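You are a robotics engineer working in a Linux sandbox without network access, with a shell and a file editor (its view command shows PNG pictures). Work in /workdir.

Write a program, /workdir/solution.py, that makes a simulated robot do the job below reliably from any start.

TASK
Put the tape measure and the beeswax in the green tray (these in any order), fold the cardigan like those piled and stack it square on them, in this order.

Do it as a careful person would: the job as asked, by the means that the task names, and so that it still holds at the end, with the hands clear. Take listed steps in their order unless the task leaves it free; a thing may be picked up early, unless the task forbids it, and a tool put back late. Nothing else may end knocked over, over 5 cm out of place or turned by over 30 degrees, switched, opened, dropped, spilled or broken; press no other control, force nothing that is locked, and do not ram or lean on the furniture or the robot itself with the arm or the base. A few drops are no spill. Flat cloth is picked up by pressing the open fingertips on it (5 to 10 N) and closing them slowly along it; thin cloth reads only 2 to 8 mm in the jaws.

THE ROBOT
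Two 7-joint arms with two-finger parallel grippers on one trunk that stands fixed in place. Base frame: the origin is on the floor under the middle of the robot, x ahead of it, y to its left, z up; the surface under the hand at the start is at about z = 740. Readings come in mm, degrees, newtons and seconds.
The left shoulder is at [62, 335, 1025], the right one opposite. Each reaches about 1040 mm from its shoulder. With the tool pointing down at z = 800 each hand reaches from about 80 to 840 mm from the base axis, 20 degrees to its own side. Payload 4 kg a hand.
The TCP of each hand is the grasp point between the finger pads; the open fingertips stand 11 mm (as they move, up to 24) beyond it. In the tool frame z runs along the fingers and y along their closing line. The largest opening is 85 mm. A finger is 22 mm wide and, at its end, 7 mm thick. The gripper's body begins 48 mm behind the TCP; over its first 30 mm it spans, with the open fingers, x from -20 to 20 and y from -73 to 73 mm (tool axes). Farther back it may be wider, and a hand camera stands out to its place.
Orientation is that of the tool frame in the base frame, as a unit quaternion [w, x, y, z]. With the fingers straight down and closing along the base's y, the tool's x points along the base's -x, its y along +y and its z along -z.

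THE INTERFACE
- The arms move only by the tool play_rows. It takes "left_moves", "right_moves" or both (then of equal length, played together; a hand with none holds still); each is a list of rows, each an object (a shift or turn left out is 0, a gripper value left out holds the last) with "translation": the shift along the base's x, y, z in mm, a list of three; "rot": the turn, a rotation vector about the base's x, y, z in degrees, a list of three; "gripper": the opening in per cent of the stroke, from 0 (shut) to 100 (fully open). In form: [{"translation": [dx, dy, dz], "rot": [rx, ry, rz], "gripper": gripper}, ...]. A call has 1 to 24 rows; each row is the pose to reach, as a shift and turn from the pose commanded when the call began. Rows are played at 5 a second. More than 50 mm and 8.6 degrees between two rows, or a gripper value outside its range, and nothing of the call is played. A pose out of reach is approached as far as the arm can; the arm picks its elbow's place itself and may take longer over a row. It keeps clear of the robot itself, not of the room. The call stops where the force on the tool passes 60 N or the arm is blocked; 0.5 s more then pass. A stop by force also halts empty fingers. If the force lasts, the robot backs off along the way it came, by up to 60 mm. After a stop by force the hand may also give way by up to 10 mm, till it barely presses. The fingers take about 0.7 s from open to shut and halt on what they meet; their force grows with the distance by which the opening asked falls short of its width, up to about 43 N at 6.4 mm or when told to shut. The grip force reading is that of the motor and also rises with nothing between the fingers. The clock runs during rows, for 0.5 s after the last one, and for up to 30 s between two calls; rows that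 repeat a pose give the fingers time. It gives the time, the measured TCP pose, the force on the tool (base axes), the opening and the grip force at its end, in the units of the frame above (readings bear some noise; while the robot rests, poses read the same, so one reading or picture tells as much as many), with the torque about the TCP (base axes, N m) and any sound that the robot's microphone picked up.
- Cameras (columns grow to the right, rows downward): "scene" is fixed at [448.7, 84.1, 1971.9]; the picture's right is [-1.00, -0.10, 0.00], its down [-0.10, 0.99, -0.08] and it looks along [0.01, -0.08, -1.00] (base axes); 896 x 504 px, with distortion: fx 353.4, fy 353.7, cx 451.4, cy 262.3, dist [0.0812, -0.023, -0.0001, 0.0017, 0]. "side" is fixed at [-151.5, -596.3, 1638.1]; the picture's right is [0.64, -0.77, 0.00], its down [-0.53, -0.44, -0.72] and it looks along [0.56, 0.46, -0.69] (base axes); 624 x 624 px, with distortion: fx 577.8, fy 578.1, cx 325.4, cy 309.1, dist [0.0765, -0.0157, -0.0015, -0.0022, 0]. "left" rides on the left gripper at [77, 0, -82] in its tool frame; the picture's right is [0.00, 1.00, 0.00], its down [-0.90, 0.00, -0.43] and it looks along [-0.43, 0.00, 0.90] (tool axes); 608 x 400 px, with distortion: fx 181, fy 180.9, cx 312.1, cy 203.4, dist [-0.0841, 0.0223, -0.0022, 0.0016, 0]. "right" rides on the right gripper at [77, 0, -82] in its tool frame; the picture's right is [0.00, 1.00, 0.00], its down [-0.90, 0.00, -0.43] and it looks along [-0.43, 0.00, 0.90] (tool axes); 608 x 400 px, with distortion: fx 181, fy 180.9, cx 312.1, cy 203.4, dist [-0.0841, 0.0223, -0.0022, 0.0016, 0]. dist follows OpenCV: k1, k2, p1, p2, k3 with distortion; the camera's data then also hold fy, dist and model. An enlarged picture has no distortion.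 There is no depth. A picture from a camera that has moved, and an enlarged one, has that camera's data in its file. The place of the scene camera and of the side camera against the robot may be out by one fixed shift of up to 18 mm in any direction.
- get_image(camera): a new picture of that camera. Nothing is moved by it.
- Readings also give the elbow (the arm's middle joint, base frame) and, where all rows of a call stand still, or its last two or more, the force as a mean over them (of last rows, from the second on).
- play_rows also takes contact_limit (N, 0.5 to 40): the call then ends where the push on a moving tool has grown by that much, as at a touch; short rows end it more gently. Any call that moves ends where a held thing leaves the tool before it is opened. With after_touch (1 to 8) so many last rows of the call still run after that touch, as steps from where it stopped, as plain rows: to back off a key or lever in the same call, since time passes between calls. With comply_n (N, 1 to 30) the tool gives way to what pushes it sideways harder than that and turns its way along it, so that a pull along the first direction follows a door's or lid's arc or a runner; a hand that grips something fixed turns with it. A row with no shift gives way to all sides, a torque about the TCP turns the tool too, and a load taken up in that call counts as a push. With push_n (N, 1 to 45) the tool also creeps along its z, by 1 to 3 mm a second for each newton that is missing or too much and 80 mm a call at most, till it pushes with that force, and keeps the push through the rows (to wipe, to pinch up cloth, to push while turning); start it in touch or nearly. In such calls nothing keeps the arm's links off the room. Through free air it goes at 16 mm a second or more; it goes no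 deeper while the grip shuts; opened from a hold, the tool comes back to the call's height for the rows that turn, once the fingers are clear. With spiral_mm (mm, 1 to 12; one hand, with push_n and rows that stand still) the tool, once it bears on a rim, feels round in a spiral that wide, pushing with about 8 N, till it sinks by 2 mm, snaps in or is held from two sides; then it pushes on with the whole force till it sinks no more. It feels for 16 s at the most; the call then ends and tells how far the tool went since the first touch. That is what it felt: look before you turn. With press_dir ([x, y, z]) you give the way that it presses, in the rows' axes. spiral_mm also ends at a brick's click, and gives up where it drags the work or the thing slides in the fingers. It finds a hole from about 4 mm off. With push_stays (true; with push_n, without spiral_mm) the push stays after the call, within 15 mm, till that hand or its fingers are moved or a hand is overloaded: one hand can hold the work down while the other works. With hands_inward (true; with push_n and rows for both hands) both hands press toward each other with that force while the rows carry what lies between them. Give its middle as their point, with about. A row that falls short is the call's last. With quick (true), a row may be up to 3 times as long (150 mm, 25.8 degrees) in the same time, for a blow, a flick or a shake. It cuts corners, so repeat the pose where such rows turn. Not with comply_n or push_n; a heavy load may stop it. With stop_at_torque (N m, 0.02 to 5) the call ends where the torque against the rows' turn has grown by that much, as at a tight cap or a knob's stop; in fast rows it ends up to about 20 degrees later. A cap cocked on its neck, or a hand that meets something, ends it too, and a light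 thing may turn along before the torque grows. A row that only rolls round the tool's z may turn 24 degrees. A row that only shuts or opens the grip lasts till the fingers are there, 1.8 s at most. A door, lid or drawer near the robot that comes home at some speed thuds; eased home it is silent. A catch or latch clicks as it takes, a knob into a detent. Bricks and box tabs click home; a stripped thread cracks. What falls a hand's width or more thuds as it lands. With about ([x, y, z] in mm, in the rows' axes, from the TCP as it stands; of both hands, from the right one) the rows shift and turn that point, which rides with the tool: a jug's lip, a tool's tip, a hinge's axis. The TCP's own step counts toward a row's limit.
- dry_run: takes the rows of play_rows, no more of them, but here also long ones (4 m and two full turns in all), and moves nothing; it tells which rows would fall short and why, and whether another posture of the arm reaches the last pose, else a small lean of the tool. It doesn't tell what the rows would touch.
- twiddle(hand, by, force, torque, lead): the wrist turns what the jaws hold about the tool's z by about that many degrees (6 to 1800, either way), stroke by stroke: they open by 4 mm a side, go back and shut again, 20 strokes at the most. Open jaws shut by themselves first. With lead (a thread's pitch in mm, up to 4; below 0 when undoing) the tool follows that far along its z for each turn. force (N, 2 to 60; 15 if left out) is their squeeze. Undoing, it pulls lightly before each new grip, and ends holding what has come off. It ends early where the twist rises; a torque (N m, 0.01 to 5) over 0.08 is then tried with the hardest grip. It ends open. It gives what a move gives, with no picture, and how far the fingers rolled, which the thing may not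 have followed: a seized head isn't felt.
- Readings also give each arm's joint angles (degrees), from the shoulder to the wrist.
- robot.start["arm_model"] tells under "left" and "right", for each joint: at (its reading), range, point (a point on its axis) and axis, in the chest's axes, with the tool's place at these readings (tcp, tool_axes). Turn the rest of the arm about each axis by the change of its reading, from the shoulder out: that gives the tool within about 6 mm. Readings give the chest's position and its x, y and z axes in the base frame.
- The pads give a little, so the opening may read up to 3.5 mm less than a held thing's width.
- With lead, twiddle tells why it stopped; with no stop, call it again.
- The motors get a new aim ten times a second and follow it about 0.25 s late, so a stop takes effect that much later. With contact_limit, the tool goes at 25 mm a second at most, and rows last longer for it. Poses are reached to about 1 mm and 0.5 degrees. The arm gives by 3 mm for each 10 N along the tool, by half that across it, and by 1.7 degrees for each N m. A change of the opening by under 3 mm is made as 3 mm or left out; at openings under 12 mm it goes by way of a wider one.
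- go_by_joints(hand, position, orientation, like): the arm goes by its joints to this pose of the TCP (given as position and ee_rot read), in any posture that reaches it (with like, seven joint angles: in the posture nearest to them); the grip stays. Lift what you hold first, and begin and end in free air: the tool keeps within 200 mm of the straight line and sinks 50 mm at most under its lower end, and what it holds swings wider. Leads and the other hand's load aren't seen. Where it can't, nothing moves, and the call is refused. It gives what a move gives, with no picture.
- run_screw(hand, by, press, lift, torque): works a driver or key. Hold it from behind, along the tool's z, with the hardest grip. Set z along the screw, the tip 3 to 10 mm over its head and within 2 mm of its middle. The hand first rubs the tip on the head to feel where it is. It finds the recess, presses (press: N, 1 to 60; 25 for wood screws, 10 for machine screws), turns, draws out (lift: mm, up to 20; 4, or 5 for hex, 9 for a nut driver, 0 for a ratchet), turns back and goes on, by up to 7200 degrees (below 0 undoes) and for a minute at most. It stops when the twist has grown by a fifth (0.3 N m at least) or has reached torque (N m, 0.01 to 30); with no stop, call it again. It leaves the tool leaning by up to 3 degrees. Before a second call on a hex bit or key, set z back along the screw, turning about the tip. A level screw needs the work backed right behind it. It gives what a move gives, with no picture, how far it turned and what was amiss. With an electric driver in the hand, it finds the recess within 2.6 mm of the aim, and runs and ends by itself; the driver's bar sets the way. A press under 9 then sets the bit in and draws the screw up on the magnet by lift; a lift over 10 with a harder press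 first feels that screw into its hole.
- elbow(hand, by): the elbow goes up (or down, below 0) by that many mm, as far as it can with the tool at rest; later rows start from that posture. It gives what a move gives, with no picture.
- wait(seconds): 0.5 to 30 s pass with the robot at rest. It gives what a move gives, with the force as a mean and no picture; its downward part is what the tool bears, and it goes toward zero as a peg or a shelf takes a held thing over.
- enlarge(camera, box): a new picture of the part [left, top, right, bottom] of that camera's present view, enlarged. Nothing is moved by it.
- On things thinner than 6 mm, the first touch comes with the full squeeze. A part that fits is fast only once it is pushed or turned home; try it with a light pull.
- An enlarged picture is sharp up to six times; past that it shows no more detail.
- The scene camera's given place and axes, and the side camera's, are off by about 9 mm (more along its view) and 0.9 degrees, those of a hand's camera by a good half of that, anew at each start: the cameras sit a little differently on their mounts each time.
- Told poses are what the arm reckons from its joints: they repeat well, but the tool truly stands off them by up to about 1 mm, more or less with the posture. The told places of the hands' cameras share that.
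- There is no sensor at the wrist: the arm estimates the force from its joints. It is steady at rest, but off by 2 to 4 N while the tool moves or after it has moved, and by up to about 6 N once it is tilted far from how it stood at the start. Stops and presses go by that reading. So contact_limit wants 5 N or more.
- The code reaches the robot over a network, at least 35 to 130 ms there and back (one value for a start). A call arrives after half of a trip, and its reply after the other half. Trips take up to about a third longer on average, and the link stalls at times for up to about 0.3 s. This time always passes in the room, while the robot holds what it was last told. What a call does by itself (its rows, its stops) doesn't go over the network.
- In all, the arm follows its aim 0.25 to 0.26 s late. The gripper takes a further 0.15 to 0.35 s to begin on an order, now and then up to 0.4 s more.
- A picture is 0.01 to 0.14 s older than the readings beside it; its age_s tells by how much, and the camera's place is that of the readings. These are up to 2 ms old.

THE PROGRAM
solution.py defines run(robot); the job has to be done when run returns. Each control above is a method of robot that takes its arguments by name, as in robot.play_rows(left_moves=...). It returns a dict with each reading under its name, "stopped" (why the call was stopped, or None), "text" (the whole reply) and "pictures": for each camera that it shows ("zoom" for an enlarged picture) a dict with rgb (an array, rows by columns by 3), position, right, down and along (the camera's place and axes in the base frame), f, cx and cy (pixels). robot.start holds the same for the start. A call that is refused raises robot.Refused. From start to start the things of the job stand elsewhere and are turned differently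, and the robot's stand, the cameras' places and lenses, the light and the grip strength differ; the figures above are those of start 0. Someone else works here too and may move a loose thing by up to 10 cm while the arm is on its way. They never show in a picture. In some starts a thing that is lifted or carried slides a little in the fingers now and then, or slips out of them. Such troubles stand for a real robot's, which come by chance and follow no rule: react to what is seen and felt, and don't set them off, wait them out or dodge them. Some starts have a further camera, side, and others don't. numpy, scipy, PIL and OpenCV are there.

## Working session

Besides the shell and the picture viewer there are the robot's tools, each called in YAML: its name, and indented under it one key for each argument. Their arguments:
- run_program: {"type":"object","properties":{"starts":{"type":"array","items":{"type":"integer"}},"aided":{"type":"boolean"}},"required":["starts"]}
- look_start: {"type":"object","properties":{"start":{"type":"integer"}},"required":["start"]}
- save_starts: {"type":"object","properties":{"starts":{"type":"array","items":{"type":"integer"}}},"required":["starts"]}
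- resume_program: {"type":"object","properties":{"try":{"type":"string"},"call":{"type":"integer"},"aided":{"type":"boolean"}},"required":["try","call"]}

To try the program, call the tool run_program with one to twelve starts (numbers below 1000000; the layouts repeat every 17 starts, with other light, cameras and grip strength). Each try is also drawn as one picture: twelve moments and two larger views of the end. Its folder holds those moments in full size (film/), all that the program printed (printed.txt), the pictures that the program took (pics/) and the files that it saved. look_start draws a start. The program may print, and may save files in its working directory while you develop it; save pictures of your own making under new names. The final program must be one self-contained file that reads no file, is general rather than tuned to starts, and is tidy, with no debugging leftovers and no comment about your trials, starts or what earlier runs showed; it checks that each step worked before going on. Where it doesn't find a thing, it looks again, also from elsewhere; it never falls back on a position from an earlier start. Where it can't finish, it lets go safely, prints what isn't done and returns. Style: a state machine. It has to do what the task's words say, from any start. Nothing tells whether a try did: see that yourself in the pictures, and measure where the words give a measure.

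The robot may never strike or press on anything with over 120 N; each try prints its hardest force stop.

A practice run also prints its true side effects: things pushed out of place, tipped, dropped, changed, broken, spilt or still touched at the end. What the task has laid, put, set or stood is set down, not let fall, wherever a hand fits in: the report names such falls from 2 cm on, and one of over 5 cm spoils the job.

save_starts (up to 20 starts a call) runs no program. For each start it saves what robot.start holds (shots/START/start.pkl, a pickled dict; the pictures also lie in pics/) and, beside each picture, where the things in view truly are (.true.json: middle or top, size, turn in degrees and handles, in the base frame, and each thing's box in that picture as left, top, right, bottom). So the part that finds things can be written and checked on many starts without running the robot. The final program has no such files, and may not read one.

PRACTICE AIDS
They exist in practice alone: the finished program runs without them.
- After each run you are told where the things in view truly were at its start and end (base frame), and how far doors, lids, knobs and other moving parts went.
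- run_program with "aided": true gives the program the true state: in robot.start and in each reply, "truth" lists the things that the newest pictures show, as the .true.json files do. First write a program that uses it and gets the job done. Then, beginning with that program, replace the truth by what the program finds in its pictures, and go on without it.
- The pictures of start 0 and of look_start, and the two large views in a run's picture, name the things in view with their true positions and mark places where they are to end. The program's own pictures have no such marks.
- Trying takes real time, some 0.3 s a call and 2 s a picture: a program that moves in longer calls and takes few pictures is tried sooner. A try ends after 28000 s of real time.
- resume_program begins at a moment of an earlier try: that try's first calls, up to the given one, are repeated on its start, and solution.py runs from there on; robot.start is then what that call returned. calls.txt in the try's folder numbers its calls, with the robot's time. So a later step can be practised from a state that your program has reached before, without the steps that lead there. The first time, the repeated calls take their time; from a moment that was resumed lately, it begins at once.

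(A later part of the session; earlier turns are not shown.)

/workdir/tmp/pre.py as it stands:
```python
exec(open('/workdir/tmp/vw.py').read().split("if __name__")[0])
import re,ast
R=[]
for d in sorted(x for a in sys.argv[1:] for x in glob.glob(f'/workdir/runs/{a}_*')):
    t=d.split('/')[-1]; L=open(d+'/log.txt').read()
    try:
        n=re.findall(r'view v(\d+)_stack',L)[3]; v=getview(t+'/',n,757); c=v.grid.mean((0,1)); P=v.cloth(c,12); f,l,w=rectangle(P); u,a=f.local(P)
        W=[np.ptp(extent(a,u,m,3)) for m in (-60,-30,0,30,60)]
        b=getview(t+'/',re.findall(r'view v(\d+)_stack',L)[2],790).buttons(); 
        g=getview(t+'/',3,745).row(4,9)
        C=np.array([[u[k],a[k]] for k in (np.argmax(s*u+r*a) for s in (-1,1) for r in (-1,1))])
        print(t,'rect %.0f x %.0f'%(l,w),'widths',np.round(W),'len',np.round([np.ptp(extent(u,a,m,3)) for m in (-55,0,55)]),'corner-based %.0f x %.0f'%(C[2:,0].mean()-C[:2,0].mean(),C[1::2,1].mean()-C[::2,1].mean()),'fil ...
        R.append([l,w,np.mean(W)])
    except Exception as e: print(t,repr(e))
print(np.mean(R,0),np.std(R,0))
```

```bash
cd /workdir; cat src/c_cloth.py src/d_job.py
```

```text
# ---------------------------------------------------------------- handling cloth

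def fold_over(arms, hand, place, target, yaws, height, opening, leave, further=lambda: 0):
    """One hand pinches the cloth at place and lays it over to target, along an arc.

    Before it lets go, it draws the cloth on by as much as further() then asks for. The open
    fingers then slide out of the fold sideways, by leave away from their camera.
    """
    place, target = at(place, TABLE + 8), at(target, TABLE + 16)
    back, closing = unit(at(place - target, 0)), level(yaws[0] + 90)
    first = level_reach(hand, place, upright(yaws[0]))
    last = leaning(back, 15) * level_reach(hand, target, upright(yaws[1]))
    across = first.apply(X)
    place += np.clip(60 * across[2], -9, 9) * at(across, 0)  # a leant fingertip bears on its corner
    outward = np.sign(closing @ back) * closing
    for deeper in (0, 8, 16):
        if deeper:
            arms.unpinch({hand: outward}, opening)
        spot = place - deeper * back
        arms.move({hand: [Way(spot + 66 * Z, first, opening), Way(spot, first)]})
        arms.pinch({hand: -outward}, opening)
        if arms.width(hand) >= SAFE:
            break
    else:
        raise Trouble("the pinch caught no cloth")
    target += deeper * back
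    start, turn = arms.tip(hand), (last * first.inv()).as_rotvec()
    count = int(6 + np.linalg.norm(target - start) / 45)
    arms.move({hand: [Way(start + (target - start) * (1 - np.cos(np.pi * k)) / 2
                          + height * np.sin(np.pi * k) * Z, Rot.from_rotvec(k * turn) * first)
                      for k in np.arange(1, count + 1) / count]})
    more = further() if arms.gripping(hand) else 0
    if more > 5:
        arms.move({hand: [Way(target - k * more * back + up * Z, last)
                          for k, up in ((0.1, 16), (0.9, 16), (1, 0))]})
    arms.grip({hand: 25})
    arms.move({hand: [arms.shifted(hand, k * leave * level(yaws[1]) + up * Z - 10 * back)
                      for k, up in ((0.1, 20), (1, 70))]})


class Hold:
    """Both hands on one edge of the cloth, their cameras inward and their wrists leant apart.

    The edge faces along a frame's u (facing 1) or against it (facing -1) and falls back to both
    sides by slope. A station is the point between the hands, their heading, how far the edge has
    been turned over, and how much of that turn the fingers have made with it.
    """

    def __init__(self, arms, facing, slope, lean=20):
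        self.arms, self.facing, self.slope, self.lean = arms, facing, facing * slope, lean
        self.station = self.opening = None
        self.half_span = self.lead = None  # how far left and how far out the left hand holds

    def rot(self, hand, heading, turn, pitch):
        side = SIDE[hand]
        rest = about(level(side * self.slope), -side * self.lean) * upright(side * (90 + self.slope))
        return (about(Z, heading) * about(Y, -self.facing * turn)
                * about(level(side * self.slope + 90), self.facing * (turn - pitch)) * rest)

    def outward(self, hand, heading):
        return self.facing * level(heading + SIDE[hand] * self.slope)

    def take(self, frame, edges, opening, inside, pitch=0, floor=TABLE):
        """Pinches at each hand's (u, v) of the edge, with the inner finger that far inside."""
        outward = {hand: self.outward(hand, frame.heading) for hand in HANDS}
        for deeper in (0, 5, 10):
            if deeper:
                self.arms.unpinch(outward, opening)
            ways = {}
            for hand, out in outward.items():
                place = frame.point(*edges[hand], floor + 12) + (opening / 2 - inside - deeper) * out
                rot = level_reach(hand, place, self.rot(hand, frame.heading, 0, pitch))
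                ways[hand] = [Way(place + 90 * Z + 30 * SIDE[hand] * frame.v, rot, opening),
                              Way(place + 20 * Z, rot), Way(place, rot)]
            self.arms.move(ways)
            self.arms.pinch({hand: -out for hand, out in outward.items()}, opening)
            outward = {hand: out for hand, out in outward.items() if self.arms.width(hand) < FIRM}
            if not outward:
                break
        if min(self.arms.width(hand) for hand in HANDS) < SAFE:
            raise Trouble("the pinch caught no cloth")
        left, right = (self.arms.tip(hand) for hand in HANDS)
        self.half_span, self.lead = np.array([frame.v, self.facing * frame.u]) @ (left - right) / 2
        self.station, self.opening = np.array([*(left + right) / 2, frame.heading, 0, pitch]), opening
        return Frame(self.station[:3], frame.heading)

    def go(self, frame, stations, step=30):
        """Goes through stations given in a frame as (u, height over the table, turn, pitch)."""
        ways = {hand: [] for hand in HANDS}
        for u, height, turn, pitch in stations:
            station = np.array([*frame.point(u, 0, TABLE + height), frame.heading, turn, pitch])
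            parts = int(abs(station[3] - self.station[3]) // 15) + 1
            for x, y, z, *angles in np.linspace(self.station, station, parts + 1)[1:]:
                turned = about(Z, angles[0]) * about(Y, -self.facing * angles[1])
                left = turned.apply([self.facing * self.lead, self.half_span, 0])
                for hand in HANDS:
                    ways[hand].append(Way([x, y, z] + SIDE[hand] * left, self.rot(hand, *angles)))
            self.station = station
        self.arms.move(ways, step)
        if min(self.arms.width(hand) for hand in HANDS) < HELD:
            raise Trouble("the cloth slipped out of the fingers")

    def release(self):
        """Lets go of the edge as it lies, turned over or not, and lifts the hands off it."""
        frame = Frame(self.station[:3], self.station[3])
        back = -30 * self.facing * frame.u
        if self.station[4] > 90:
            self.arms.grip({hand: 21 for hand in HANDS})
            clear = back + 12 * Z
        else:
            self.arms.unpinch({hand: self.outward(hand, frame.heading) for hand in HANDS},
                              self.opening)
            clear = 40 * Z
        self.arms.move({hand: [self.arms.shifted(hand, shift + SIDE[hand] * aside * frame.v)
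                               for shift, aside in ((clear, 8), (back + 90 * Z, 35))]
                        for hand in HANDS})


# ---------------------------------------------------------------- the job

Thing = namedtuple("Thing", "name colour width least_area most_area")
THINGS = (Thing("tape measure", "orange", 52, 1500, 4200), Thing("beeswax", "yellow", 42, 750, 2800))
CLOTH = TABLE + 4  # the level of cloth that lies flat
COLLAR_X = 412.0  # where the collar has to lie for the hands to reach every fold
SHOULDER_V = 140.0  # how far from the cardigan's middle its shoulders are held
HALF_WIDTH = 85.0  # of the cardigan with its sides folded in
TOP_BUTTON = 33.0  # how far ahead of the folded cardigan's middle its top button lies
BUTTON_GAP = 68.0
TRAY = (49.0, 74.0)  # half its width and half its length, inside
TRIES = 5


class Job:
    """A state machine: each state is a method that does one step and returns the next state."""

    def __init__(self, robot):
        self.robot, self.arms = robot, Arms(robot)
        self.eyes = Eyes(self.arms)
        self.loose, self.tries = list(THINGS), Counter()
        self.folded = self.on_pile = self.stacked = False
        self.middle = np.array([550.0, 0.0, 0.0])  # of the cardigan as it was found
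        self.pile = self.tray = None
        self.free_end = 1  # of the tray
        self.frame = None  # of the cardigan while it is folded
        self.packet = None  # the folded cardigan's length and where the hands take it
        self.goal = None  # the frame of the pile's top
        self.sides = list(HANDS)  # that are still to be folded in

    def work(self, state):
        failures = Counter()
        while state and failures[state] < TRIES:
            try:
                state = state()
            except (Trouble, self.robot.Refused) as trouble:
                print(f"{state.__name__}: {trouble}")
                failures[state] += 1
                self.let_go()
        for thing in self.loose:
            print(f"Not done: the {thing.name} is not in the tray.")
        if not self.folded:
            print("Not done: the cardigan is not folded.")
        if not self.stacked:
            print("Not done: the cardigan is not stacked square on the pile.")

    def let_go(self):
        """Lowers what the hands hold until it rests, opens them and lifts them clear."""
        arms = self.arms

        def to_height(hands, height, keep):
            return {hand: [arms.shifted(hand, keep(TABLE + height - arms.tip(hand)[2], 0) * Z)]
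                    for hand in hands}

        try:
            busy = [hand for hand in HANDS if arms.gripping(hand)]
            if busy:
                arms.move(to_height(busy, 100, min))
                arms.move(to_height(busy, 5, min), contact_limit=8)
            arms.grip({hand: min(arms.width(hand) + 22, STROKE) for hand in HANDS})
            arms.move(to_height(HANDS, 180, max))
            arms.stand_by()
        except (Trouble, self.robot.Refused) as trouble:
            print(f"let_go: {trouble}")

    def count_try(self, step, most):
        self.tries[step] += 1
        if self.tries[step] > most:
            raise Trouble(f"{step} keeps going wrong")

    # ---- finding things

    def hand_for(self, place):
        return "left" if place[1] > self.middle[1] else "right"

    def search(self, name, find, z, side, last_seen=None):
        """Looks where a thing was last seen, then all over the table, beginning on one side."""
        places = [] if last_seen is None else [last_seen]
        places += [self.middle + [ahead, side * aside, 0] for aside in (320, 0, -320)
                   for ahead in (30, -130, 170)]
        for place in places:
            found = find(self.eyes.look(self.hand_for(place), place, z, height=240, radius=340))
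            if found is not None:
                return found
        raise Trouble(f"the {name} is nowhere to be seen")

    def survey(self):
        """Finds the cardigan and the pile, and by the buttons how the cameras sit on the hands."""
        self.arms.stand_by()
        row = self.search("cardigan", lambda view: view.row(4, 9), CLOTH, -1, self.middle)
        self.middle = at(row.mean(0), 0)
        posts = ((30, 230), (90, 110), (165, 230), (90, 260))
        views = [(hand, self.eyes.look(hand, self.middle, CLOTH, yaw, height))
                 for hand in ("right", "left") for yaw, height in posts]
        self.eyes.calibrate(views, row)
        self.eyes.edge = self.eyes.shoot("left", self.middle, TABLE, 330).table_edge(self.middle)
        self.pile = at(self.search("pile", self.pile_buttons, TABLE + 50, 1).mean(0), TABLE + 50)
        return self.put_away

    def pile_buttons(self, view):
        spots = view.buttons()
        row = button_row(spots[np.abs(spots[:, 1] - self.middle[1]) > 170])
        return row if len(row) == 2 else None

    def measure_pile(self):
        """The frame of the pile; two views of its buttons give the level of its top."""
        place = self.search("pile", self.pile_buttons, self.pile[2], 1, self.pile).mean(0)
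        rays = []
        for shift in (-100, 15):
            view = self.eyes.look(self.hand_for(place), at(place, 0) + shift * X, self.pile[2],
                                  height=210, radius=260)
            row = self.pile_buttons(view)
            if row is None:
                raise Trouble("the pile's buttons are not in view")
            rays.append((view.camera.place, at(row.mean(0), view.z)))
        self.pile = meeting_point(rays)
        view = View(view.camera, self.pile[2] - 10, self.pile, 220, self.eyes.edge)
        frame, length, width = rectangle(view.cloth(self.pile, 40))
        if not (140 < length < 230 and 140 < width < 230):
            raise Trouble("the pile's outline is not clear")
        return frame

    # ---- the tape measure and the beeswax

    def put_away(self):
        """Looks whether the next loose thing is in the tray, and puts it there if it is not."""
        thing, side = self.loose[0], -np.sign(self.pile[1] - self.middle[1])
        self.tray = self.search("tray", View.tray, TABLE + 24, side, self.tray and self.tray.origin)
        hand = self.hand_for(self.tray.origin)
        view = self.eyes.look(hand, self.tray.origin, TABLE + 12, height=240, radius=340)
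        if self.draw_off_tray(hand, view):
            return self.put_away
        place = view.thing(thing)
        if place is None:
            place = self.search(thing.name, lambda view: view.thing(thing), TABLE + 12, side)
        u, v = self.tray.local(place)
        if max(abs(u) - TRAY[0], abs(v) - TRAY[1]) + thing.width / 2 > 10:
            self.count_try(f"putting the {thing.name} away", 8)
            self.set_down(hand, thing, self.pick_up(hand, thing, place))
            return self.put_away
        self.loose.pop(0)
        self.free_end = -1 if v > 0 else 1
        if self.loose:
            return self.put_away
        return None if self.stacked else self.turn_over

    def draw_off_tray(self, hand, view):
        """Draws a sleeve that lies over the tray back to the cardigan; tells whether one did."""
        u, v = self.tray.local(view.grid)
        outside = np.maximum(np.abs(u) - TRAY[0], np.abs(v) - TRAY[1])
        for cloth in view.blobs("grey", 15):
            near = cloth & (np.abs(outside - 60) < 10)
            if view.area(cloth & (outside < 0)) > 200 and view.area(near) > 400:
                self.count_try("drawing the sleeve off the tray", 3)
                place = at(view.grid[near].mean(0), 0)
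                fold_over(self.arms, hand, place, place + 140 * unit(self.middle - place),
                          (SIDE[hand] * 135,) * 2, 60, 40, 0)
                return True
        return False

    def pick_up(self, hand, thing, place):
        """Grips a thing where the fingers have room, and tells the yaw of the grip."""
        arms, opening = self.arms, thing.width + 26
        for _ in range(3):
            view = self.eyes.look(hand, place, TABLE + 12, height=100, radius=200)
            guess, place = place, view.thing(thing)
            if place is None:
                raise Trouble(f"the {thing.name} has gone from its place")
            if np.linalg.norm(place - guess) < 30:
                break
        free = view.colour("wood") | (view.grid[..., 0] < self.eyes.edge + 5)

        def hindrance(yaw):
            spots = [place + way * (opening / 2 + out) * level(yaw + 90) + aside * level(yaw)
                     for way in (-1, 1) for out in (-2, 6, 14) for aside in (-12, 0, 12)]
            return 1 - view.sample(free, spots).mean() + abs(abs(yaw) - 90) / 400

        yaw = min(SIDE[hand] * np.arange(15, 181, 15), key=hindrance)
        grasp = at(place, TABLE + 6)
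        rot = level_reach(hand, grasp, upright(yaw))
        arms.move({hand: [Way(grasp - 40 * rot.apply(Z), rot, opening)]})
        if arms.move({hand: [Way(grasp, rot)]}, contact_limit=12):
            raise Trouble(f"the fingers met something on their way round the {thing.name}")
        arms.grip({hand: 0})
        arms.move({hand: [arms.shifted(hand, 36 * Z)]})
        if abs(arms.width(hand) - thing.width) > 10:
            raise Trouble(f"the {thing.name} is not in the fingers")
        return yaw

    def set_down(self, hand, thing, yaw):
        """Carries the held thing just over the rim and sets it in the free end of the tray."""
        arms, held = self.arms, self.arms.width(hand)
        rot = about(Z, SIDE[hand] * 90 + self.tray.heading - yaw) * arms.rot(hand)
        spot = self.tray.point(0, self.free_end * 36, arms.tip(hand)[2])
        before = Frame(spot, self.tray.heading).point(-105, SIDE[hand] * 75, spot[2])
        arms.move({hand: [Way(before, rot)]}, step=35)
        view = self.eyes.shoot(hand, spot, TABLE + 12, 200)
        ring = [spot + (thing.width / 2 + 4) * level(angle) for angle in range(0, 360, 15)]
        if view.sample(view.seen & ~view.colour("green"), ring).mean() > 0.2:
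            raise Trouble("the place in the tray is not free")
        arms.move({hand: [Way(spot, rot), Way(spot - 12 * Z, rot)]}, step=30)
        if arms.width(hand) < held - 10:
            raise Trouble(f"the {thing.name} slipped out of the fingers")
        arms.move({hand: [Way(spot - 36 * Z, rot)]}, contact_limit=6)
        arms.grip({hand: held + 10})
        arms.move({hand: [arms.shifted(hand, 70 * Z)]})

    # ---- the cardigan

    def open_cardigan(self, middle):
        """The points of the open cardigan, from one view of each side."""
        return np.vstack([self.eyes.look(hand, middle + SIDE[hand] * 50 * Y, CLOTH).cloth(middle, 12)
                          for hand in ("right", "left")])

    def lay_anew(self, frame, points, facing, goal):
        """Lifts the cardigan by its shoulders and lays it out with its collar at goal.

        With its collar along the frame's u (facing 1) it is turned over on the way.
        """
        u, v = frame.local(points)
        length = np.ptp(extent(u, v, 0, 60))
        hold = Hold(self.arms, facing, 24)
        edges = {hand: (facing * extent(facing * u, v, SIDE[hand] * SHOULDER_V, 1.5)[1],
                        SIDE[hand] * SHOULDER_V) for hand in HANDS}
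        grip = hold.take(frame, edges, 34, 23)
        turns, pitches = {1: ((120, 170, 180), (20, 40, 35)), -1: ((60, 10, 0), (0, 0, 0))}[facing]
        hold.go(grip, [(-15 * facing, 44, 0, 0), (-60 * facing, 210, 80, pitches[0])], 35)
        hem, top = length + 13, length - 35
        hold.go(goal, [(hem, top, 90, pitches[1])] * 7, 35)
        hold.go(goal, [(hem - 45, top - 45, 90, pitches[1]), (hem - 200, top - 195, turns[0], pitches[1]),
                       (73, 35, turns[1], pitches[2]), (45, 14, turns[2], pitches[2])], 28)
        hold.release()
        self.arms.stand_by()

    def turn_over(self):
        """Lays the cardigan on its face with its collar near, after a quarter turn if need be."""
        row = self.search("cardigan", lambda view: view.row(4, 9), CLOTH, -1, self.middle)
        frame = Frame(row.mean(0), heading_of(row[-1] - row[0]))
        points = self.open_cardigan(frame.origin)
        u, v = frame.local(points)
        ends = [np.mean([extent(u, v, side * aside, 8) for side in (-1, 1)], 0) for aside in (48, 110)]
        collar = wrap(frame.heading + (0 if (ends[0] - ends[1]).sum() > 0 else 180))
        between = (self.pile[1] + self.tray.origin[1]) / 2
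        if abs(collar) > 115:
            self.count_try("turning the cardigan round", 2)
            self.middle = np.array([self.eyes.edge + 195, between, 0])
            hem = np.sign(wrap(collar + 180)) * 90 if abs(collar) < 150 else np.sign(between) * 90
            self.lay_anew(Frame(frame.origin, wrap(collar + 180)), points, -1,
                          Frame(self.middle - 183 * level(hem), hem))
            return self.turn_over
        self.frame = Frame((max(COLLAR_X, self.eyes.edge + 26), between), 0)
        self.lay_anew(Frame(frame.origin, collar), points, 1, self.frame)
        return self.check_lay

    def check_lay(self):
        """Looks whether the cardigan lies flat on its face, and lays it out again if not."""
        points = self.open_cardigan(self.frame.point(180, 0))
        u, v = self.frame.local(points)
        tips = np.array([points[band][u[band].argmin()] for band in (abs(v - 50) < 35, abs(v + 50) < 35)])
        ahead, aside = np.abs(tips[0] - tips[1])
        if np.ptp(extent(u, v, 0, 60)) < 330:
            self.count_try("laying the cardigan out", 2)
            self.lay_anew(self.frame, points, -1, self.frame)
            return self.check_lay
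        if ahead < 16 and 75 < aside < 115:
            self.frame = Frame(tips.mean(0), 0)
        return self.fold_sides

    def outline(self, hand, aside):
        """The points of the cardigan on its face, in its frame."""
        middle = self.frame.point(180, 0)
        return self.frame.local(
            self.eyes.look(hand, middle + SIDE[hand] * aside * Y, CLOTH).cloth(middle, 12))

    def fold_sides(self):
        """Makes the next fold that a side needs: the sleeve, the shoulder, then the lower part."""
        hand = self.sides[0]
        side = SIDE[hand]
        u, v = self.outline(hand, 50)
        v = side * v

        def fold(part, place, target, yaws, *how):
            self.count_try(f"folding the {hand} {part}", 5)
            ends = [self.frame.point(along, side * aside) for along, aside in (place, target)]
            fold_over(self.arms, hand, *ends, side * np.array(yaws), *how)
            return self.fold_sides

        def too_wide():
            view = self.eyes.shoot(hand, self.frame.point(160, 0), TABLE + 14, 240)
            along, aside = self.frame.local(view.grid[view.colour("wood")])
            aside = side * aside[(np.abs(along - 160) < 25) & (side * aside > 50)]
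            return min(2 * (np.sort(aside)[30] - HALF_WIDTH), 35) if len(aside) > 100 else 0

        if extent(v, u, 300, 65)[1] > 168:
            sleeve = (v > 150) & (u > 235)
            cuff = sleeve & (u > u[v > 160].max() - 25)
            place = (u[cuff].max() - 11, max(v[cuff].mean(), v[cuff].max() - 24))
            return fold("sleeve", place, (68, 40), (90, 148), 100, 34, -30)
        if extent(v, u, 110, 50)[1] > HALF_WIDTH + 35:
            stray = u < 0.43 * np.maximum(v - 48, 0) - 24
            if stray.sum() > 20 and not self.tries[f"folding the {hand} cuff"]:
                along = max(u[stray].min() + 11, self.eyes.edge - self.frame.origin[0] + 8)
                return fold("cuff", (along, v[stray].mean()), (75, 40), (180, 180), 50, 34, -30)
            edge = extent(v, u, 112, 8)[1]
            return fold("shoulder", (112, edge - 17), (106, 2 * HALF_WIDTH + 25 - edge), (180, 180),
                        0.32 * edge, 42, 50, too_wide)
        lower, earlier = u > 200, self.tries[f"folding the {hand} side"]
        if v[lower].max() > HALF_WIDTH + 12 + 3 * earlier:
            along = min(u[lower & (v > v[lower].max() - 3)].mean(), 328)
            edge = extent(v, u, along, 6)[1]
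            return fold("side", (along, edge - 4 - 3 * earlier),
                        (along + 10, 143 - 0.75 * edge - 8 * earlier), (180, 180), 45, 36, 50)
        self.sides.pop(0)
        return self.fold_sides if self.sides else self.fold_in_half

    def fold_in_half(self):
        """Draws the folded strip nearer by its shoulders and lays them on its hem."""
        u, v = self.outline("right", 0)
        right, left = extent(v, u, 35, 15)
        asides = {hand: (left + right) / 2 + SIDE[hand] * max((left - right) / 2 - 15, 60)
                  for hand in HANDS}
        edges = {hand: (extent(u, v, aside + SIDE[hand] * 6, 3)[0], aside)
                 for hand, aside in asides.items()}
        length = extent(u, v, 0, 40)[1]
        hem = self.frame.point(length, np.mean(extent(v, u, length - 35, 20)))
        hold = Hold(self.arms, -1, 10, 22)
        grip = hold.take(self.frame, edges, 42, 35, -5)
        grip = Frame(grip.origin, heading_of(hem - grip.origin))
        span, drag = grip.local(hem)[0], hem[0] - 610
        hold.go(grip, [(-20, 20, 0, 0)])
        hold.half_span += 5
        start = Frame(grip.point(-drag, 0), grip.heading)
        hold.go(start, [(along * span, max(height * span, 22), 180 * along, pitch)
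                        for along, height, pitch in ((0, 0, 0), (0.1, 0.15, 0), (0.25, 0.28, 0),
                                                     (0.42, 0.46, 5), (0.6, 0.46, 10))])
        views = [self.eyes.shoot(hand, start.point(span, 0), CLOTH, 150) for hand in HANDS]
        u, v = start.local(np.vstack([view.cloth(start.point(span - 10, 0)) for view in views]))
        hem = extent(u, v, 0, 30)[1]
        drift = np.clip(np.mean(extent(v, u, hem - 35, 20)), -25, 25)
        left, right = (extent(u, v, drift + SIDE[hand] * 48, 6)[1] for hand in HANDS)
        end = (left + right) / 2 - 43
        hold.lead += np.clip((left - right) / 2, -6, 6)
        start = Frame(start.origin, start.heading + heading_of((end, drift)))
        hold.go(start, [(end - 0.2 * span, 0.26 * span, 144, 25),
                        (end - 0.07 * span, 0.15 * span, 167, 35), (end, 18, 180, 35)], 25)
        hold.release()
        self.frame = Frame(start.point(hem - 88, 0), start.heading)
        self.folded = True
        return self.stack

    def stack(self):
        """Takes the folded cardigan from the table and lays it on the pile."""
        if self.on_pile:
            return self.check_stack
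        self.goal = self.measure_pile()
        view = self.eyes.look("left", self.frame.origin, TABLE + 10, height=200, radius=200)
        points = view.cloth(self.frame.origin, 12)
        if not len(view.buttons()):
            raise Trouble("the cardigan's buttons are not on top")
        hem = self.frame.point(88, 0)
        self.frame, length, _ = rectangle(points)
        u, v = self.frame.local(points)
        middle = np.clip(self.frame.local(hem)[1], -12, 12)
        self.packet = length, {hand: (extent(u, v, middle + SIDE[hand] * 65, 8)[1],
                                      middle + SIDE[hand] * 64) for hand in HANDS}
        hold, grip = self.lift_packet(TABLE)
        ahead = [grip.point(20, aside) for aside in range(-70, 71, 10)]
        views = [self.eyes.shoot(hand, grip.origin, CLOTH, 240) for hand in HANDS]
        if max(view.sample(view.colour("grey"), ahead).sum() for view in views) > 2:
            hold.go(grip, [(-5, 35, 0, 0), (6, 12, 0, 0)])
            hold.release()
            self.tries["taking the hem"] += 1
            raise Trouble("the hem is not in both hands")
        self.lay_packet(hold, grip, self.goal)
        return self.check_stack

    def lift_packet(self, floor):
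        """Takes all layers at the collar end, the outer fingers low, and lifts them a little."""
        hold, rise = Hold(self.arms, 1, 4, 22), floor - TABLE
        more = 5 * min(self.tries["taking the hem"], 2)
        grip = hold.take(self.frame, self.packet[1], 61 + more, 53 + more, -10 - more, floor)
        hold.half_span += 3
        hold.go(grip, [(-10, rise + 40, 0, 0), (-42, rise + 72, 0, 0)])
        return hold, grip

    def lay_packet(self, hold, grip, goal):
        """Carries the packet hanging, sets its fold down on the pile and draws the rest out flat."""
        hold.go(grip, [(-90, hold.station[2] - TABLE + up, 0, 0) for up in (73, 148)])
        ahead, aside = self.frame.local(grip.origin)
        near, rise = -self.packet[0] / 2, self.pile[2] - TABLE
        hang, path = rise + ahead - near, Frame(goal.point(0, aside), goal.heading)
        hold.go(path, [(near + 5, hang + 30, 0, 0)] * 2, 35)
        hold.go(path, [(near + 13, hang, 0, 0), (near + 66, hang - 55, 0, 0),
                       (ahead - 17, rise + 32, 0, 0), (ahead + 7, rise + 12, 0, 0)], 20)
        self.frame, self.on_pile = goal, True
        hold.release()

    def check_stack(self):
        """Looks whether the packet lies square on the pile, and lays it again if it overhangs."""
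        view = self.eyes.look("left", self.goal.origin, self.pile[2] + 18, height=240, radius=240)
        along, aside = self.goal.local(view.buttons())
        on_top = (np.abs(along) < 85) & (np.abs(aside) < 50)
        if not on_top.any():
            raise Trouble("the cardigan's buttons are not on top")
        top, aside = along[on_top].max(), aside[on_top]
        if len(aside) == 1 and top < 0:
            top += BUTTON_GAP
        u, v = self.goal.local(view.cloth(self.goal.origin, 12))
        right, left = extent(v, u, -25, 85)
        miss = np.array([top - TOP_BUTTON, left + right])
        if np.abs(miss).max() > 34:
            self.count_try("stacking", 2)
            goal = Frame(self.frame.point(*-miss), self.goal.heading)
            self.lay_packet(*self.lift_packet(self.pile[2]), goal)
            return self.check_stack
        if max(left, -right, -u.min()) > 117 or np.abs(aside).max() > 25:
            raise Trouble("the cardigan does not lie neatly on the pile")
        self.stacked, self.loose = True, list(THINGS)
        return self.put_away


def run(robot):
    job = Job(robot)
    job.work(job.survey)
```

```bash
cd /workdir; python3 tmp/len.py 034; python3 tmp/pre.py 034; python3 tmp/wid.py 034; cat tmp/end2.py tmp/far.py; python3 tmp/end2.py 034
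```

```text
034_start10 goal err [-2. -0.] -0° pre len 185 hands [49. 33.] near [-87. -81.] far [60. 67.] len 147 wid 169 hand-near 125 far-hand 22 centre [-14.  -5.] neck 65
034_start18 goal err [-0. -1.] -0° pre len 180 hands [46. 48.] near [-73. -64.] far [73. 90.] len 150 wid 162 hand-near 116 far-hand 34 centre [-9. -1.] neck 56
034_start19 goal err [-2.  0.] -0° pre len 186 hands [47. 38.] near [-74. -61.] far [86. 87.] len 154 wid 172 hand-near 110 far-hand 44 centre [2. 7.] neck 71
034_start2 IndexError('list index out of range')
034_start20 goal err [-2.  0.] -1° pre len 180 hands [48. 45.] near [-89. -75.] far [80. 82.] len 163 wid 185 hand-near 129 far-hand 35 centre [-10.   3.] neck 75
034_start22 goal err [-1.  0.] -0° pre len 172 hands [40. 43.] near [-79. -52.] far [72. 89.] len 146 wid 160 hand-near 107 far-hand 39 centre [-11.   5.] neck 60
034_start23 goal err [-2.  0.] -1° pre len 178 hands [49. 42.] near [-71. -70.] far [76. 87.] len 152 wid 183 hand-near 116 far-hand 36 centre [-5. -5.] neck 75
034_start24 goal err [-1.  1.] -1° pre len 183 hands [47. 48.] near [-70. -70.] far [68. 87.] len 147 wid 200 hand-near 118 far-hand 30 centre [-6.  3.] neck 77
034_start26 goal err [-2.  2.] -2° pre len 177 hands [47. 40.] near [-87. -59.] far [72. 89.] len 153 wid 149 hand-near 117 far-hand 37 centre [-10.   8.] neck 68
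034_start28 goal err [-1.  0.] -2° pre len 185 hands [-0.] near [-78. -50.] far [73. 86.] len 143 wid 177 hand-near 64 far-hand 79 centre [-12.  -4.] neck 59
034_start33 goal err [-1.  2.] -1° pre len 172 hands [40. 26.] near [-73. -64.] far [66. 68.] len 135 wid 183 hand-near 102 far-hand 34 centre [-9.  8.] neck 56
034_start8 goal err [-1. -0.] -1° pre len 178 hands [40. 42.] near [-77. -72.] far [68. 76.] len 146 wid 182 hand-near 115 far-hand 31 centre [-10.  -7.] neck 67
034_start10 rect 178 x 188 widths [173. 170. 170. 174. 165.] len [164. 173. 175.] corner-based 160 x 149 fill 0.87 pile gap 66.9 own 66.3
034_start18 rect 176 x 174 widths [168. 164. 163. 170. 173.] len [167. 172. 171.] corner-based 155 x 159 fill 0.92 pile gap 67.1 own 65.1
034_start19 rect 182 x 186 widths [185. 182. 179. 181. 179.] len [166. 175. 176.] corner-based 161 x 174 fill 0.93 pile gap 66.2 own 65.6
034_start2 rect 175 x 169 widths [165. 165. 165. 164. 162.] len [170. 173. 170.] corner-based 164 x 155 fill 0.96 pile gap 66.3 own 65.2
034_start20 rect 176 x 193 widths [191. 190. 187. 188. 187.] len [172. 175. 173.] corner-based 163 x 184 fill 0.97 pile gap 67.1 own 66.2
034_start22 rect 170 x 200 widths [196. 192. 186. 171. 154.] len [165. 168. 166.] corner-based 157 x 158 fill 0.88 pile gap 66.8 own 67.5
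034_start23 rect 175 x 179 widths [174. 173. 176. 176. 177.] len [161. 171. 170.] corner-based 158 x 169 fill 0.94 pile gap 66.7 own 66.9
034_start24 rect 178 x 204 widths [183. 189. 192. 194. 200.] len [175. 176. 173.] corner-based 165 x 189 fill 0.93 pile gap 67.3 own 71.1
034_start26 rect 172 x 178 widths [172. 174. 170. 168. 166.] len [171. 172. 168.] corner-based 164 x 142 fill 0.92 pile gap 67.2 own 66.9
034_start28 rect 180 x 186 widths [180. 183. 179. 177. 177.] len [170. 174. 174.] corner-based 157 x 172 fill 0.93 pile gap 67.2 own 68.6
034_start33 rect 182 x 190 widths [188. 184. 180. 178. 176.] len [165. 180. 180.] corner-based 155 x 172 fill 0.91 pile gap 67.3 own 68.2
034_start8 rect 174 x 198 widths [163. 168. 182. 193. 195.] len [167. 173. 159.] corner-based 148 x 173 fill 0.87 pile gap 66.9 own 68.1
[176.3 187.  177.5] [ 3.5 10.2  7.9]
03410	L p170 w3.8 held  78 F-14 ->  75  77  77  96 | R p153 w6.6 held  81+ 81=162 F -8 -> R  90  84  95 120 W 169 164 178 212
03418	L p154 w3.6 held  78 F-14 ->  86  78  77  74 | R p166 w3.6 held  81+ 79=160 F -8 -> R  84  81  84  84 W 172 161 163 157
03419	L p165 w4.4 held  84 F -2 ->  86  86  90  96 | R p162 w4.0 held  99+ 89=188 F 28 -> R  80  88  97 106 W 172 179 191 203
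0342	L p162 w2.9 held  79 F-11 ->  83  81  83  81 | R p150 w4.4 held  78+ 79=158 F-14 -> R  86  79  85 120 W 169 159 167 197
03420	L p154 w3.2 held  93 F 16 ->  78  86  90  96 | R p158 w4.4 held  86+ 88=174 F  1 -> R  89  87  91  93 W 172 176 182 176
03422	L p166 w6.8 held  95 F 19 ->  77  81  92 101 | R p136 w4.0 held  84+ 89=172 F -2 -> R  90  88  87  84 W 175 173 176 161
03423	L p168 w3.2 held  87 F  4 ->  87  87  89  87 | R p165 w5.5 held  82+ 90=172 F -5 -> R  83  81  88  90 W 171 172 179 179
03424	L p165 w3.1 held  90 F 10 ->  72  83  90  95 | R p165 w2.0 held  89+ 87=176 F  7 -> R  83  88  91  91 W 160 174 185 188
03426	L p158 w3.3 held  81 F -8 ->  84  81  80  77 | R p153 w5.0 held  78+ 83=160 F-14 -> R  86  79  96 129 W 172 161 176 203
03428	L p159 w3.0 held  90 F 10 ->  86  84  89  89 | R p160 w4.2 held  92+ 90=182 F 13 -> R  80  76 100 118 W 169 164 191 209
03433	L p182 w3.9 held  89 F  7 ->  78  83  92 107 | R p170 w2.8 held  84+ 87=171 F -2 -> R  83  85  99 121 W 166 173 190 206
0348	L p164 w7.7 held  78 F-14 ->  87  80  78 122 | R p159 w6.8 held  80+ 79=159 F-11 -> R  84  79  90 102 W 172 159 166 188
"""end2.py RUN : top, side and front of the end"""
exec(open('/workdir/tmp/vw.py').read().split("if __name__")[0])
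import os
ims=[]; H=300
for d in sorted(x for a in sys.argv[1:] for x in glob.glob(f'/workdir/runs/{a}*')):
    t=d.split('/')[-1]; fs=sorted(glob.glob(f'{d}/v*_check_stack.pkl'))
    if not fs or not os.path.exists(d+'/end_side.png'): continue
    v=getview(t+'/',fs[-1].split('/')[-1][1:3],808,120,240/H); v.name=t
    p=pickle.load(open(d+'/end_left.pkl','rb'))['rgb'][:,:,::-1]
    b=lambda im:np.clip(255*(im/np.percentile(im,95)*0.85)**0.85,0,255).astype(np.uint8)
    ims+=[draw(v,lines=False),b(cv2.resize(cv2.imread(d+'/end_side.png'),(H,H),interpolation=cv2.INTER_AREA)),b(cv2.resize(np.ascontiguousarray(p[0:200,212:412]),(H,H),interpolation=cv2.INTER_CUBIC))]
mont(ims,'/workdir/tmp/a.png',6,H)
"""far.py RUN : strip, packet on table, on the pile, far edge"""
exec(open('/workdir/tmp/vw.py').read().split("if __name__")[0])
ims=[]; H=225
for d in sorted(x for a in sys.argv[1:] for x in glob.glob(f'/workdir/runs/{a}*')):
    t=d.split('/')[-1]
    def one(pat,k,r,z=None,place=None):
        fs=sorted(f for f in glob.glob(f'{d}/v*.pkl') if f.split('/')[-1][4:-4]==pat)
        if not fs: return np.zeros((H,H,3),np.uint8)
        v=getview(t+'/',fs[max(-len(fs),min(k,len(fs)-1))].split('/')[-1][1:3],z,r,2*r/H,place); v.name=t[4:]; return draw(v,lines=False)
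    ims+=[one('fold_in_half',0,200),one('stack',3,120),one('check_stack',0,120,808),one('far',0,120,808)]
mont(ims,'/workdir/tmp/a.png',8,H)
```

View /workdir/tmp/a.png

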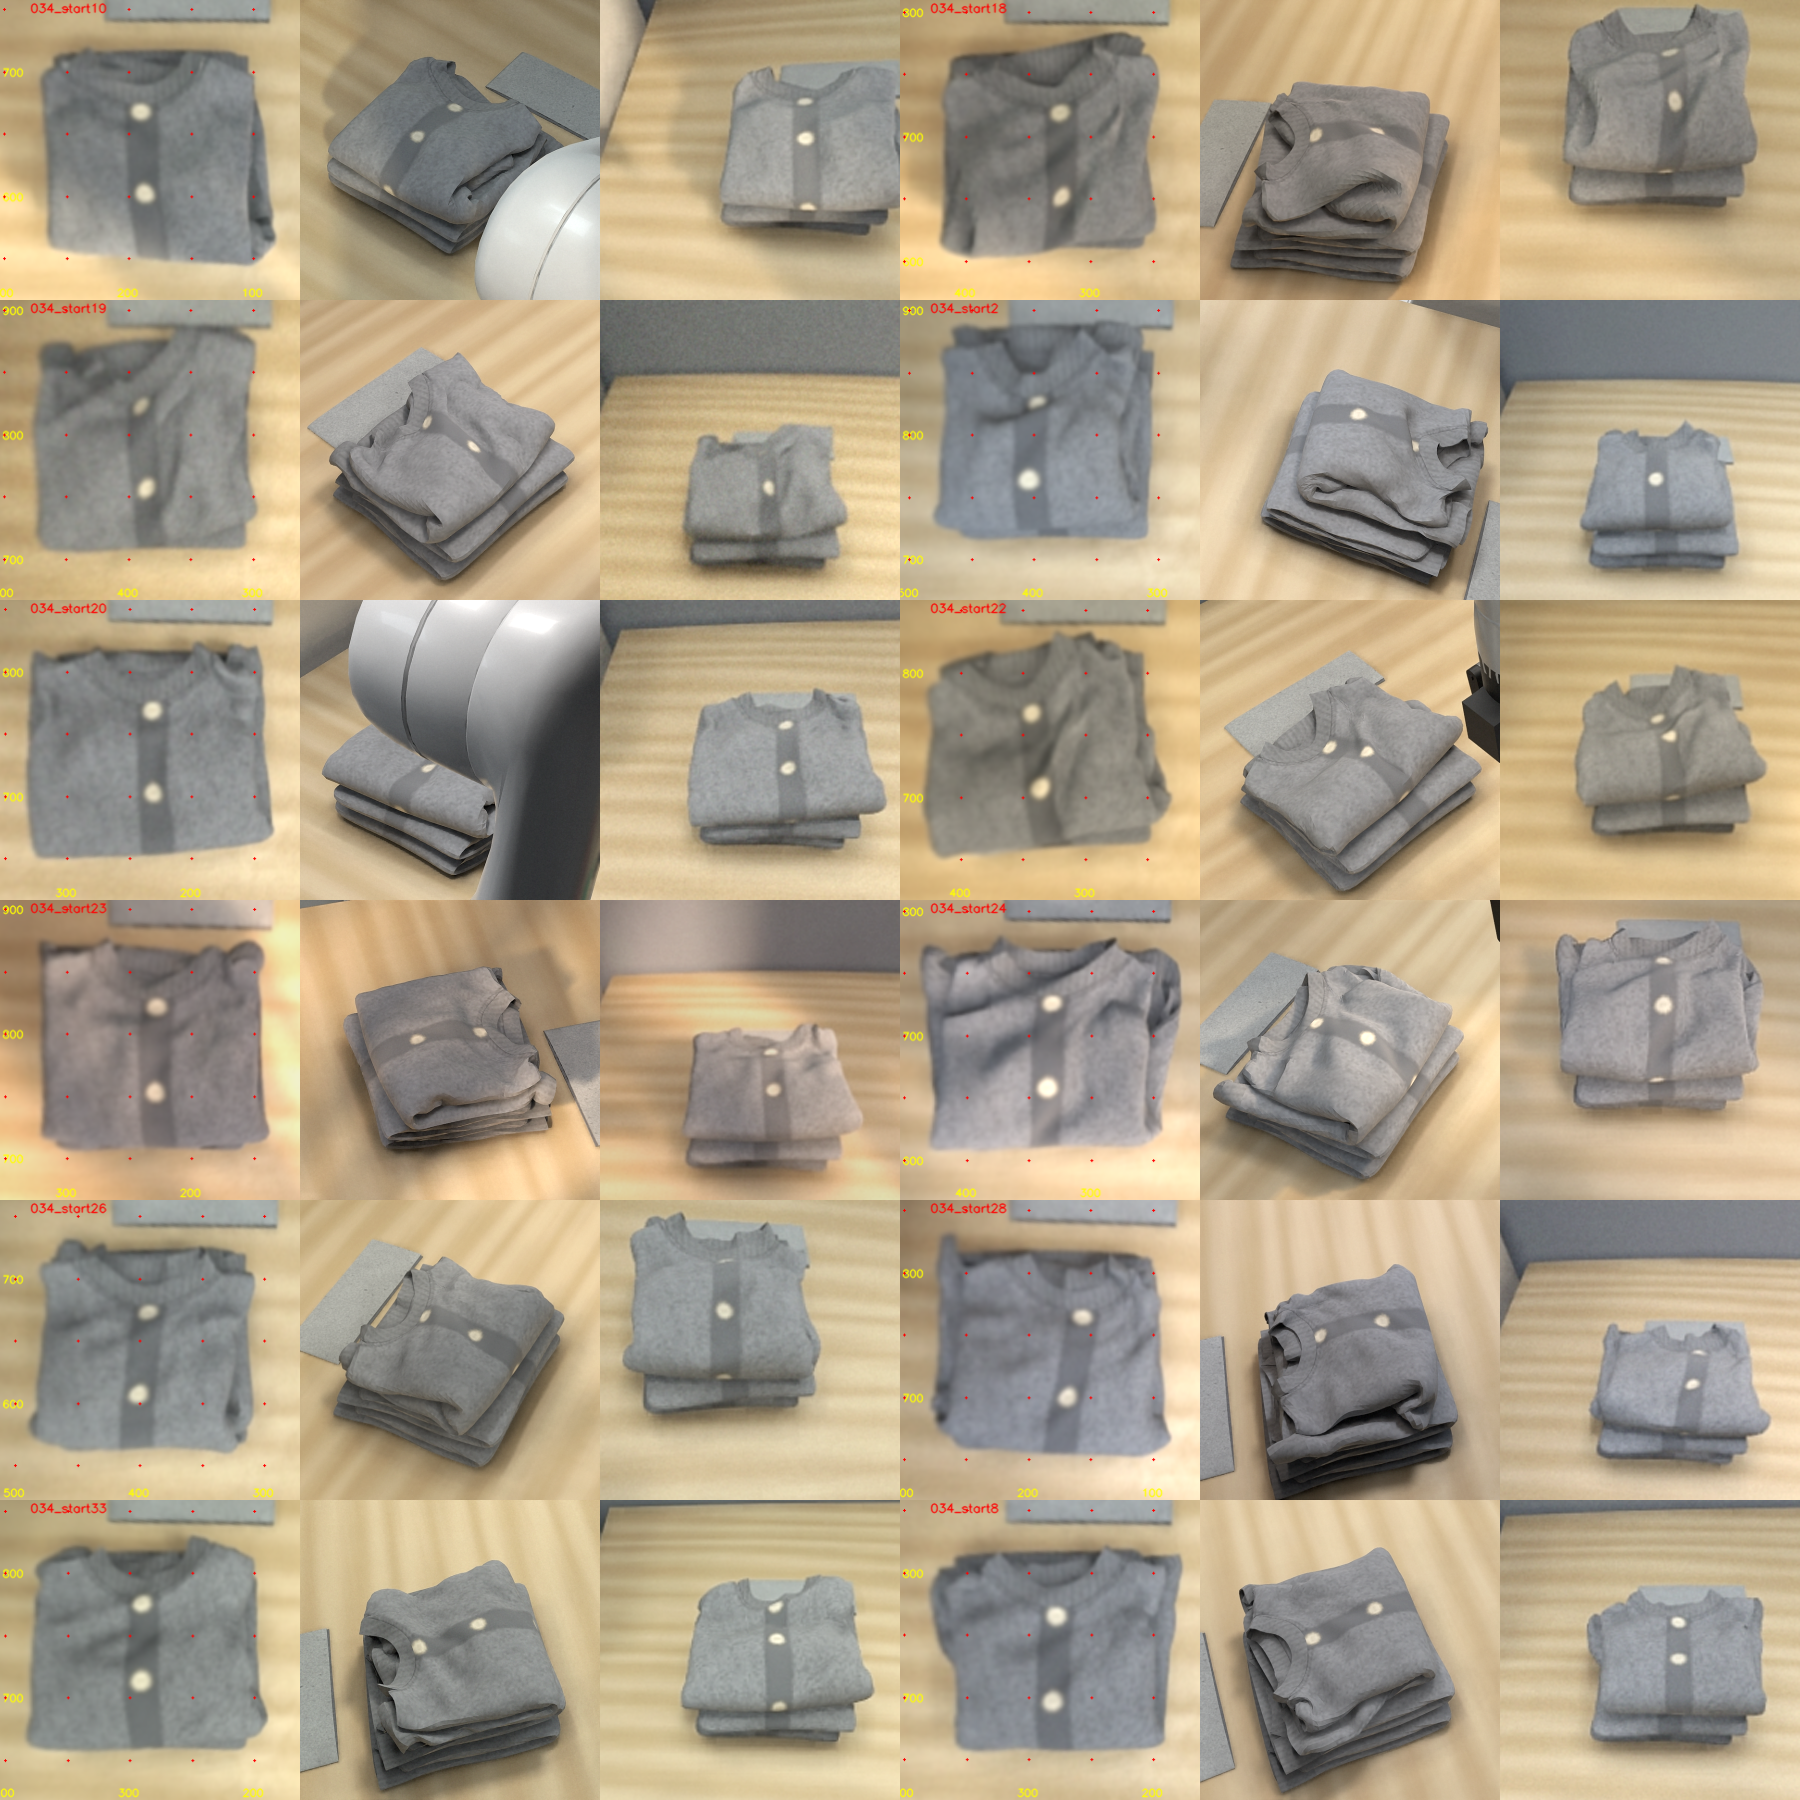

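```bash
cd /workdir; python3 tmp/end2.py 032; cp tmp/a.png tmp/b.png; python3 tmp/far.py 034; python3 tmp/chk.py 032 | grep size
```

```text
      size 166x190 miss -4 -7 buttons [[-34, 5], [32, -1]] | true u [-84, -72, 76, 85] v [-89, -81, 74, 90] neck [64, -7] top 834
      size 180x171 miss 12 -3 buttons [[-37, 6], [34, 0]] | true u [-83, -71, 80, 95] v [-81, -80, 77, 82] neck [67, -3] top 832
      size 170x159 miss -4 -3 buttons [[-43, 5], [29, 1]] | true u [-84, -76, 63, 75] v [-81, -79, 70, 80] neck [56, -8] top 835
      size 171x178 miss 8 -1 buttons [[-36, 2], [33, 2]] | true u [-78, -70, 81, 82] v [-88, -86, 80, 86] neck [54, 2] top 837
      size 237x178 miss 72 -16 buttons [[-24, 0], [45, -3]] | true u [-68, -65, 84, 85] v [-92, -84, 76, 80] neck [87, -2] top 835
      size 174x159 miss 2 2 buttons [[-38, 9], [33, 8]] | true u [-83, -77, 79, 82] v [-70, -69, 72, 81] neck [60, 9] top 837
      size 165x185 miss -5 6 buttons [[-33, -3], [35, -13]] | true u [-77, -76, 73, 78] v [-88, -84, 88, 93] neck [65, -15] top 836
      size 166x172 miss 4 8 buttons [[-35, 4], [34, -6]] | true u [-78, -78, 74, 79] v [-80, -75, 78, 86] neck [56, -13] top 839
      size 171x182 miss 3 8 buttons [[-36, 4], [32, 5]] | true u [-78, -78, 75, 80] v [-87, -71, 81, 88] neck [43, 7] top 837
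      size 180x176 miss 6 2 buttons [[-45, 8], [27, 10]] | true u [-81, -71, 77, 85] v [-82, -67, 72, 80] neck [65, 12] top 838
      size 171x168 miss -2 6 buttons [[-47, -3], [23, -9]] | true u [-80, -76, 78, 80] v [-78, -77, 83, 85] neck [58, -5] top 841
```

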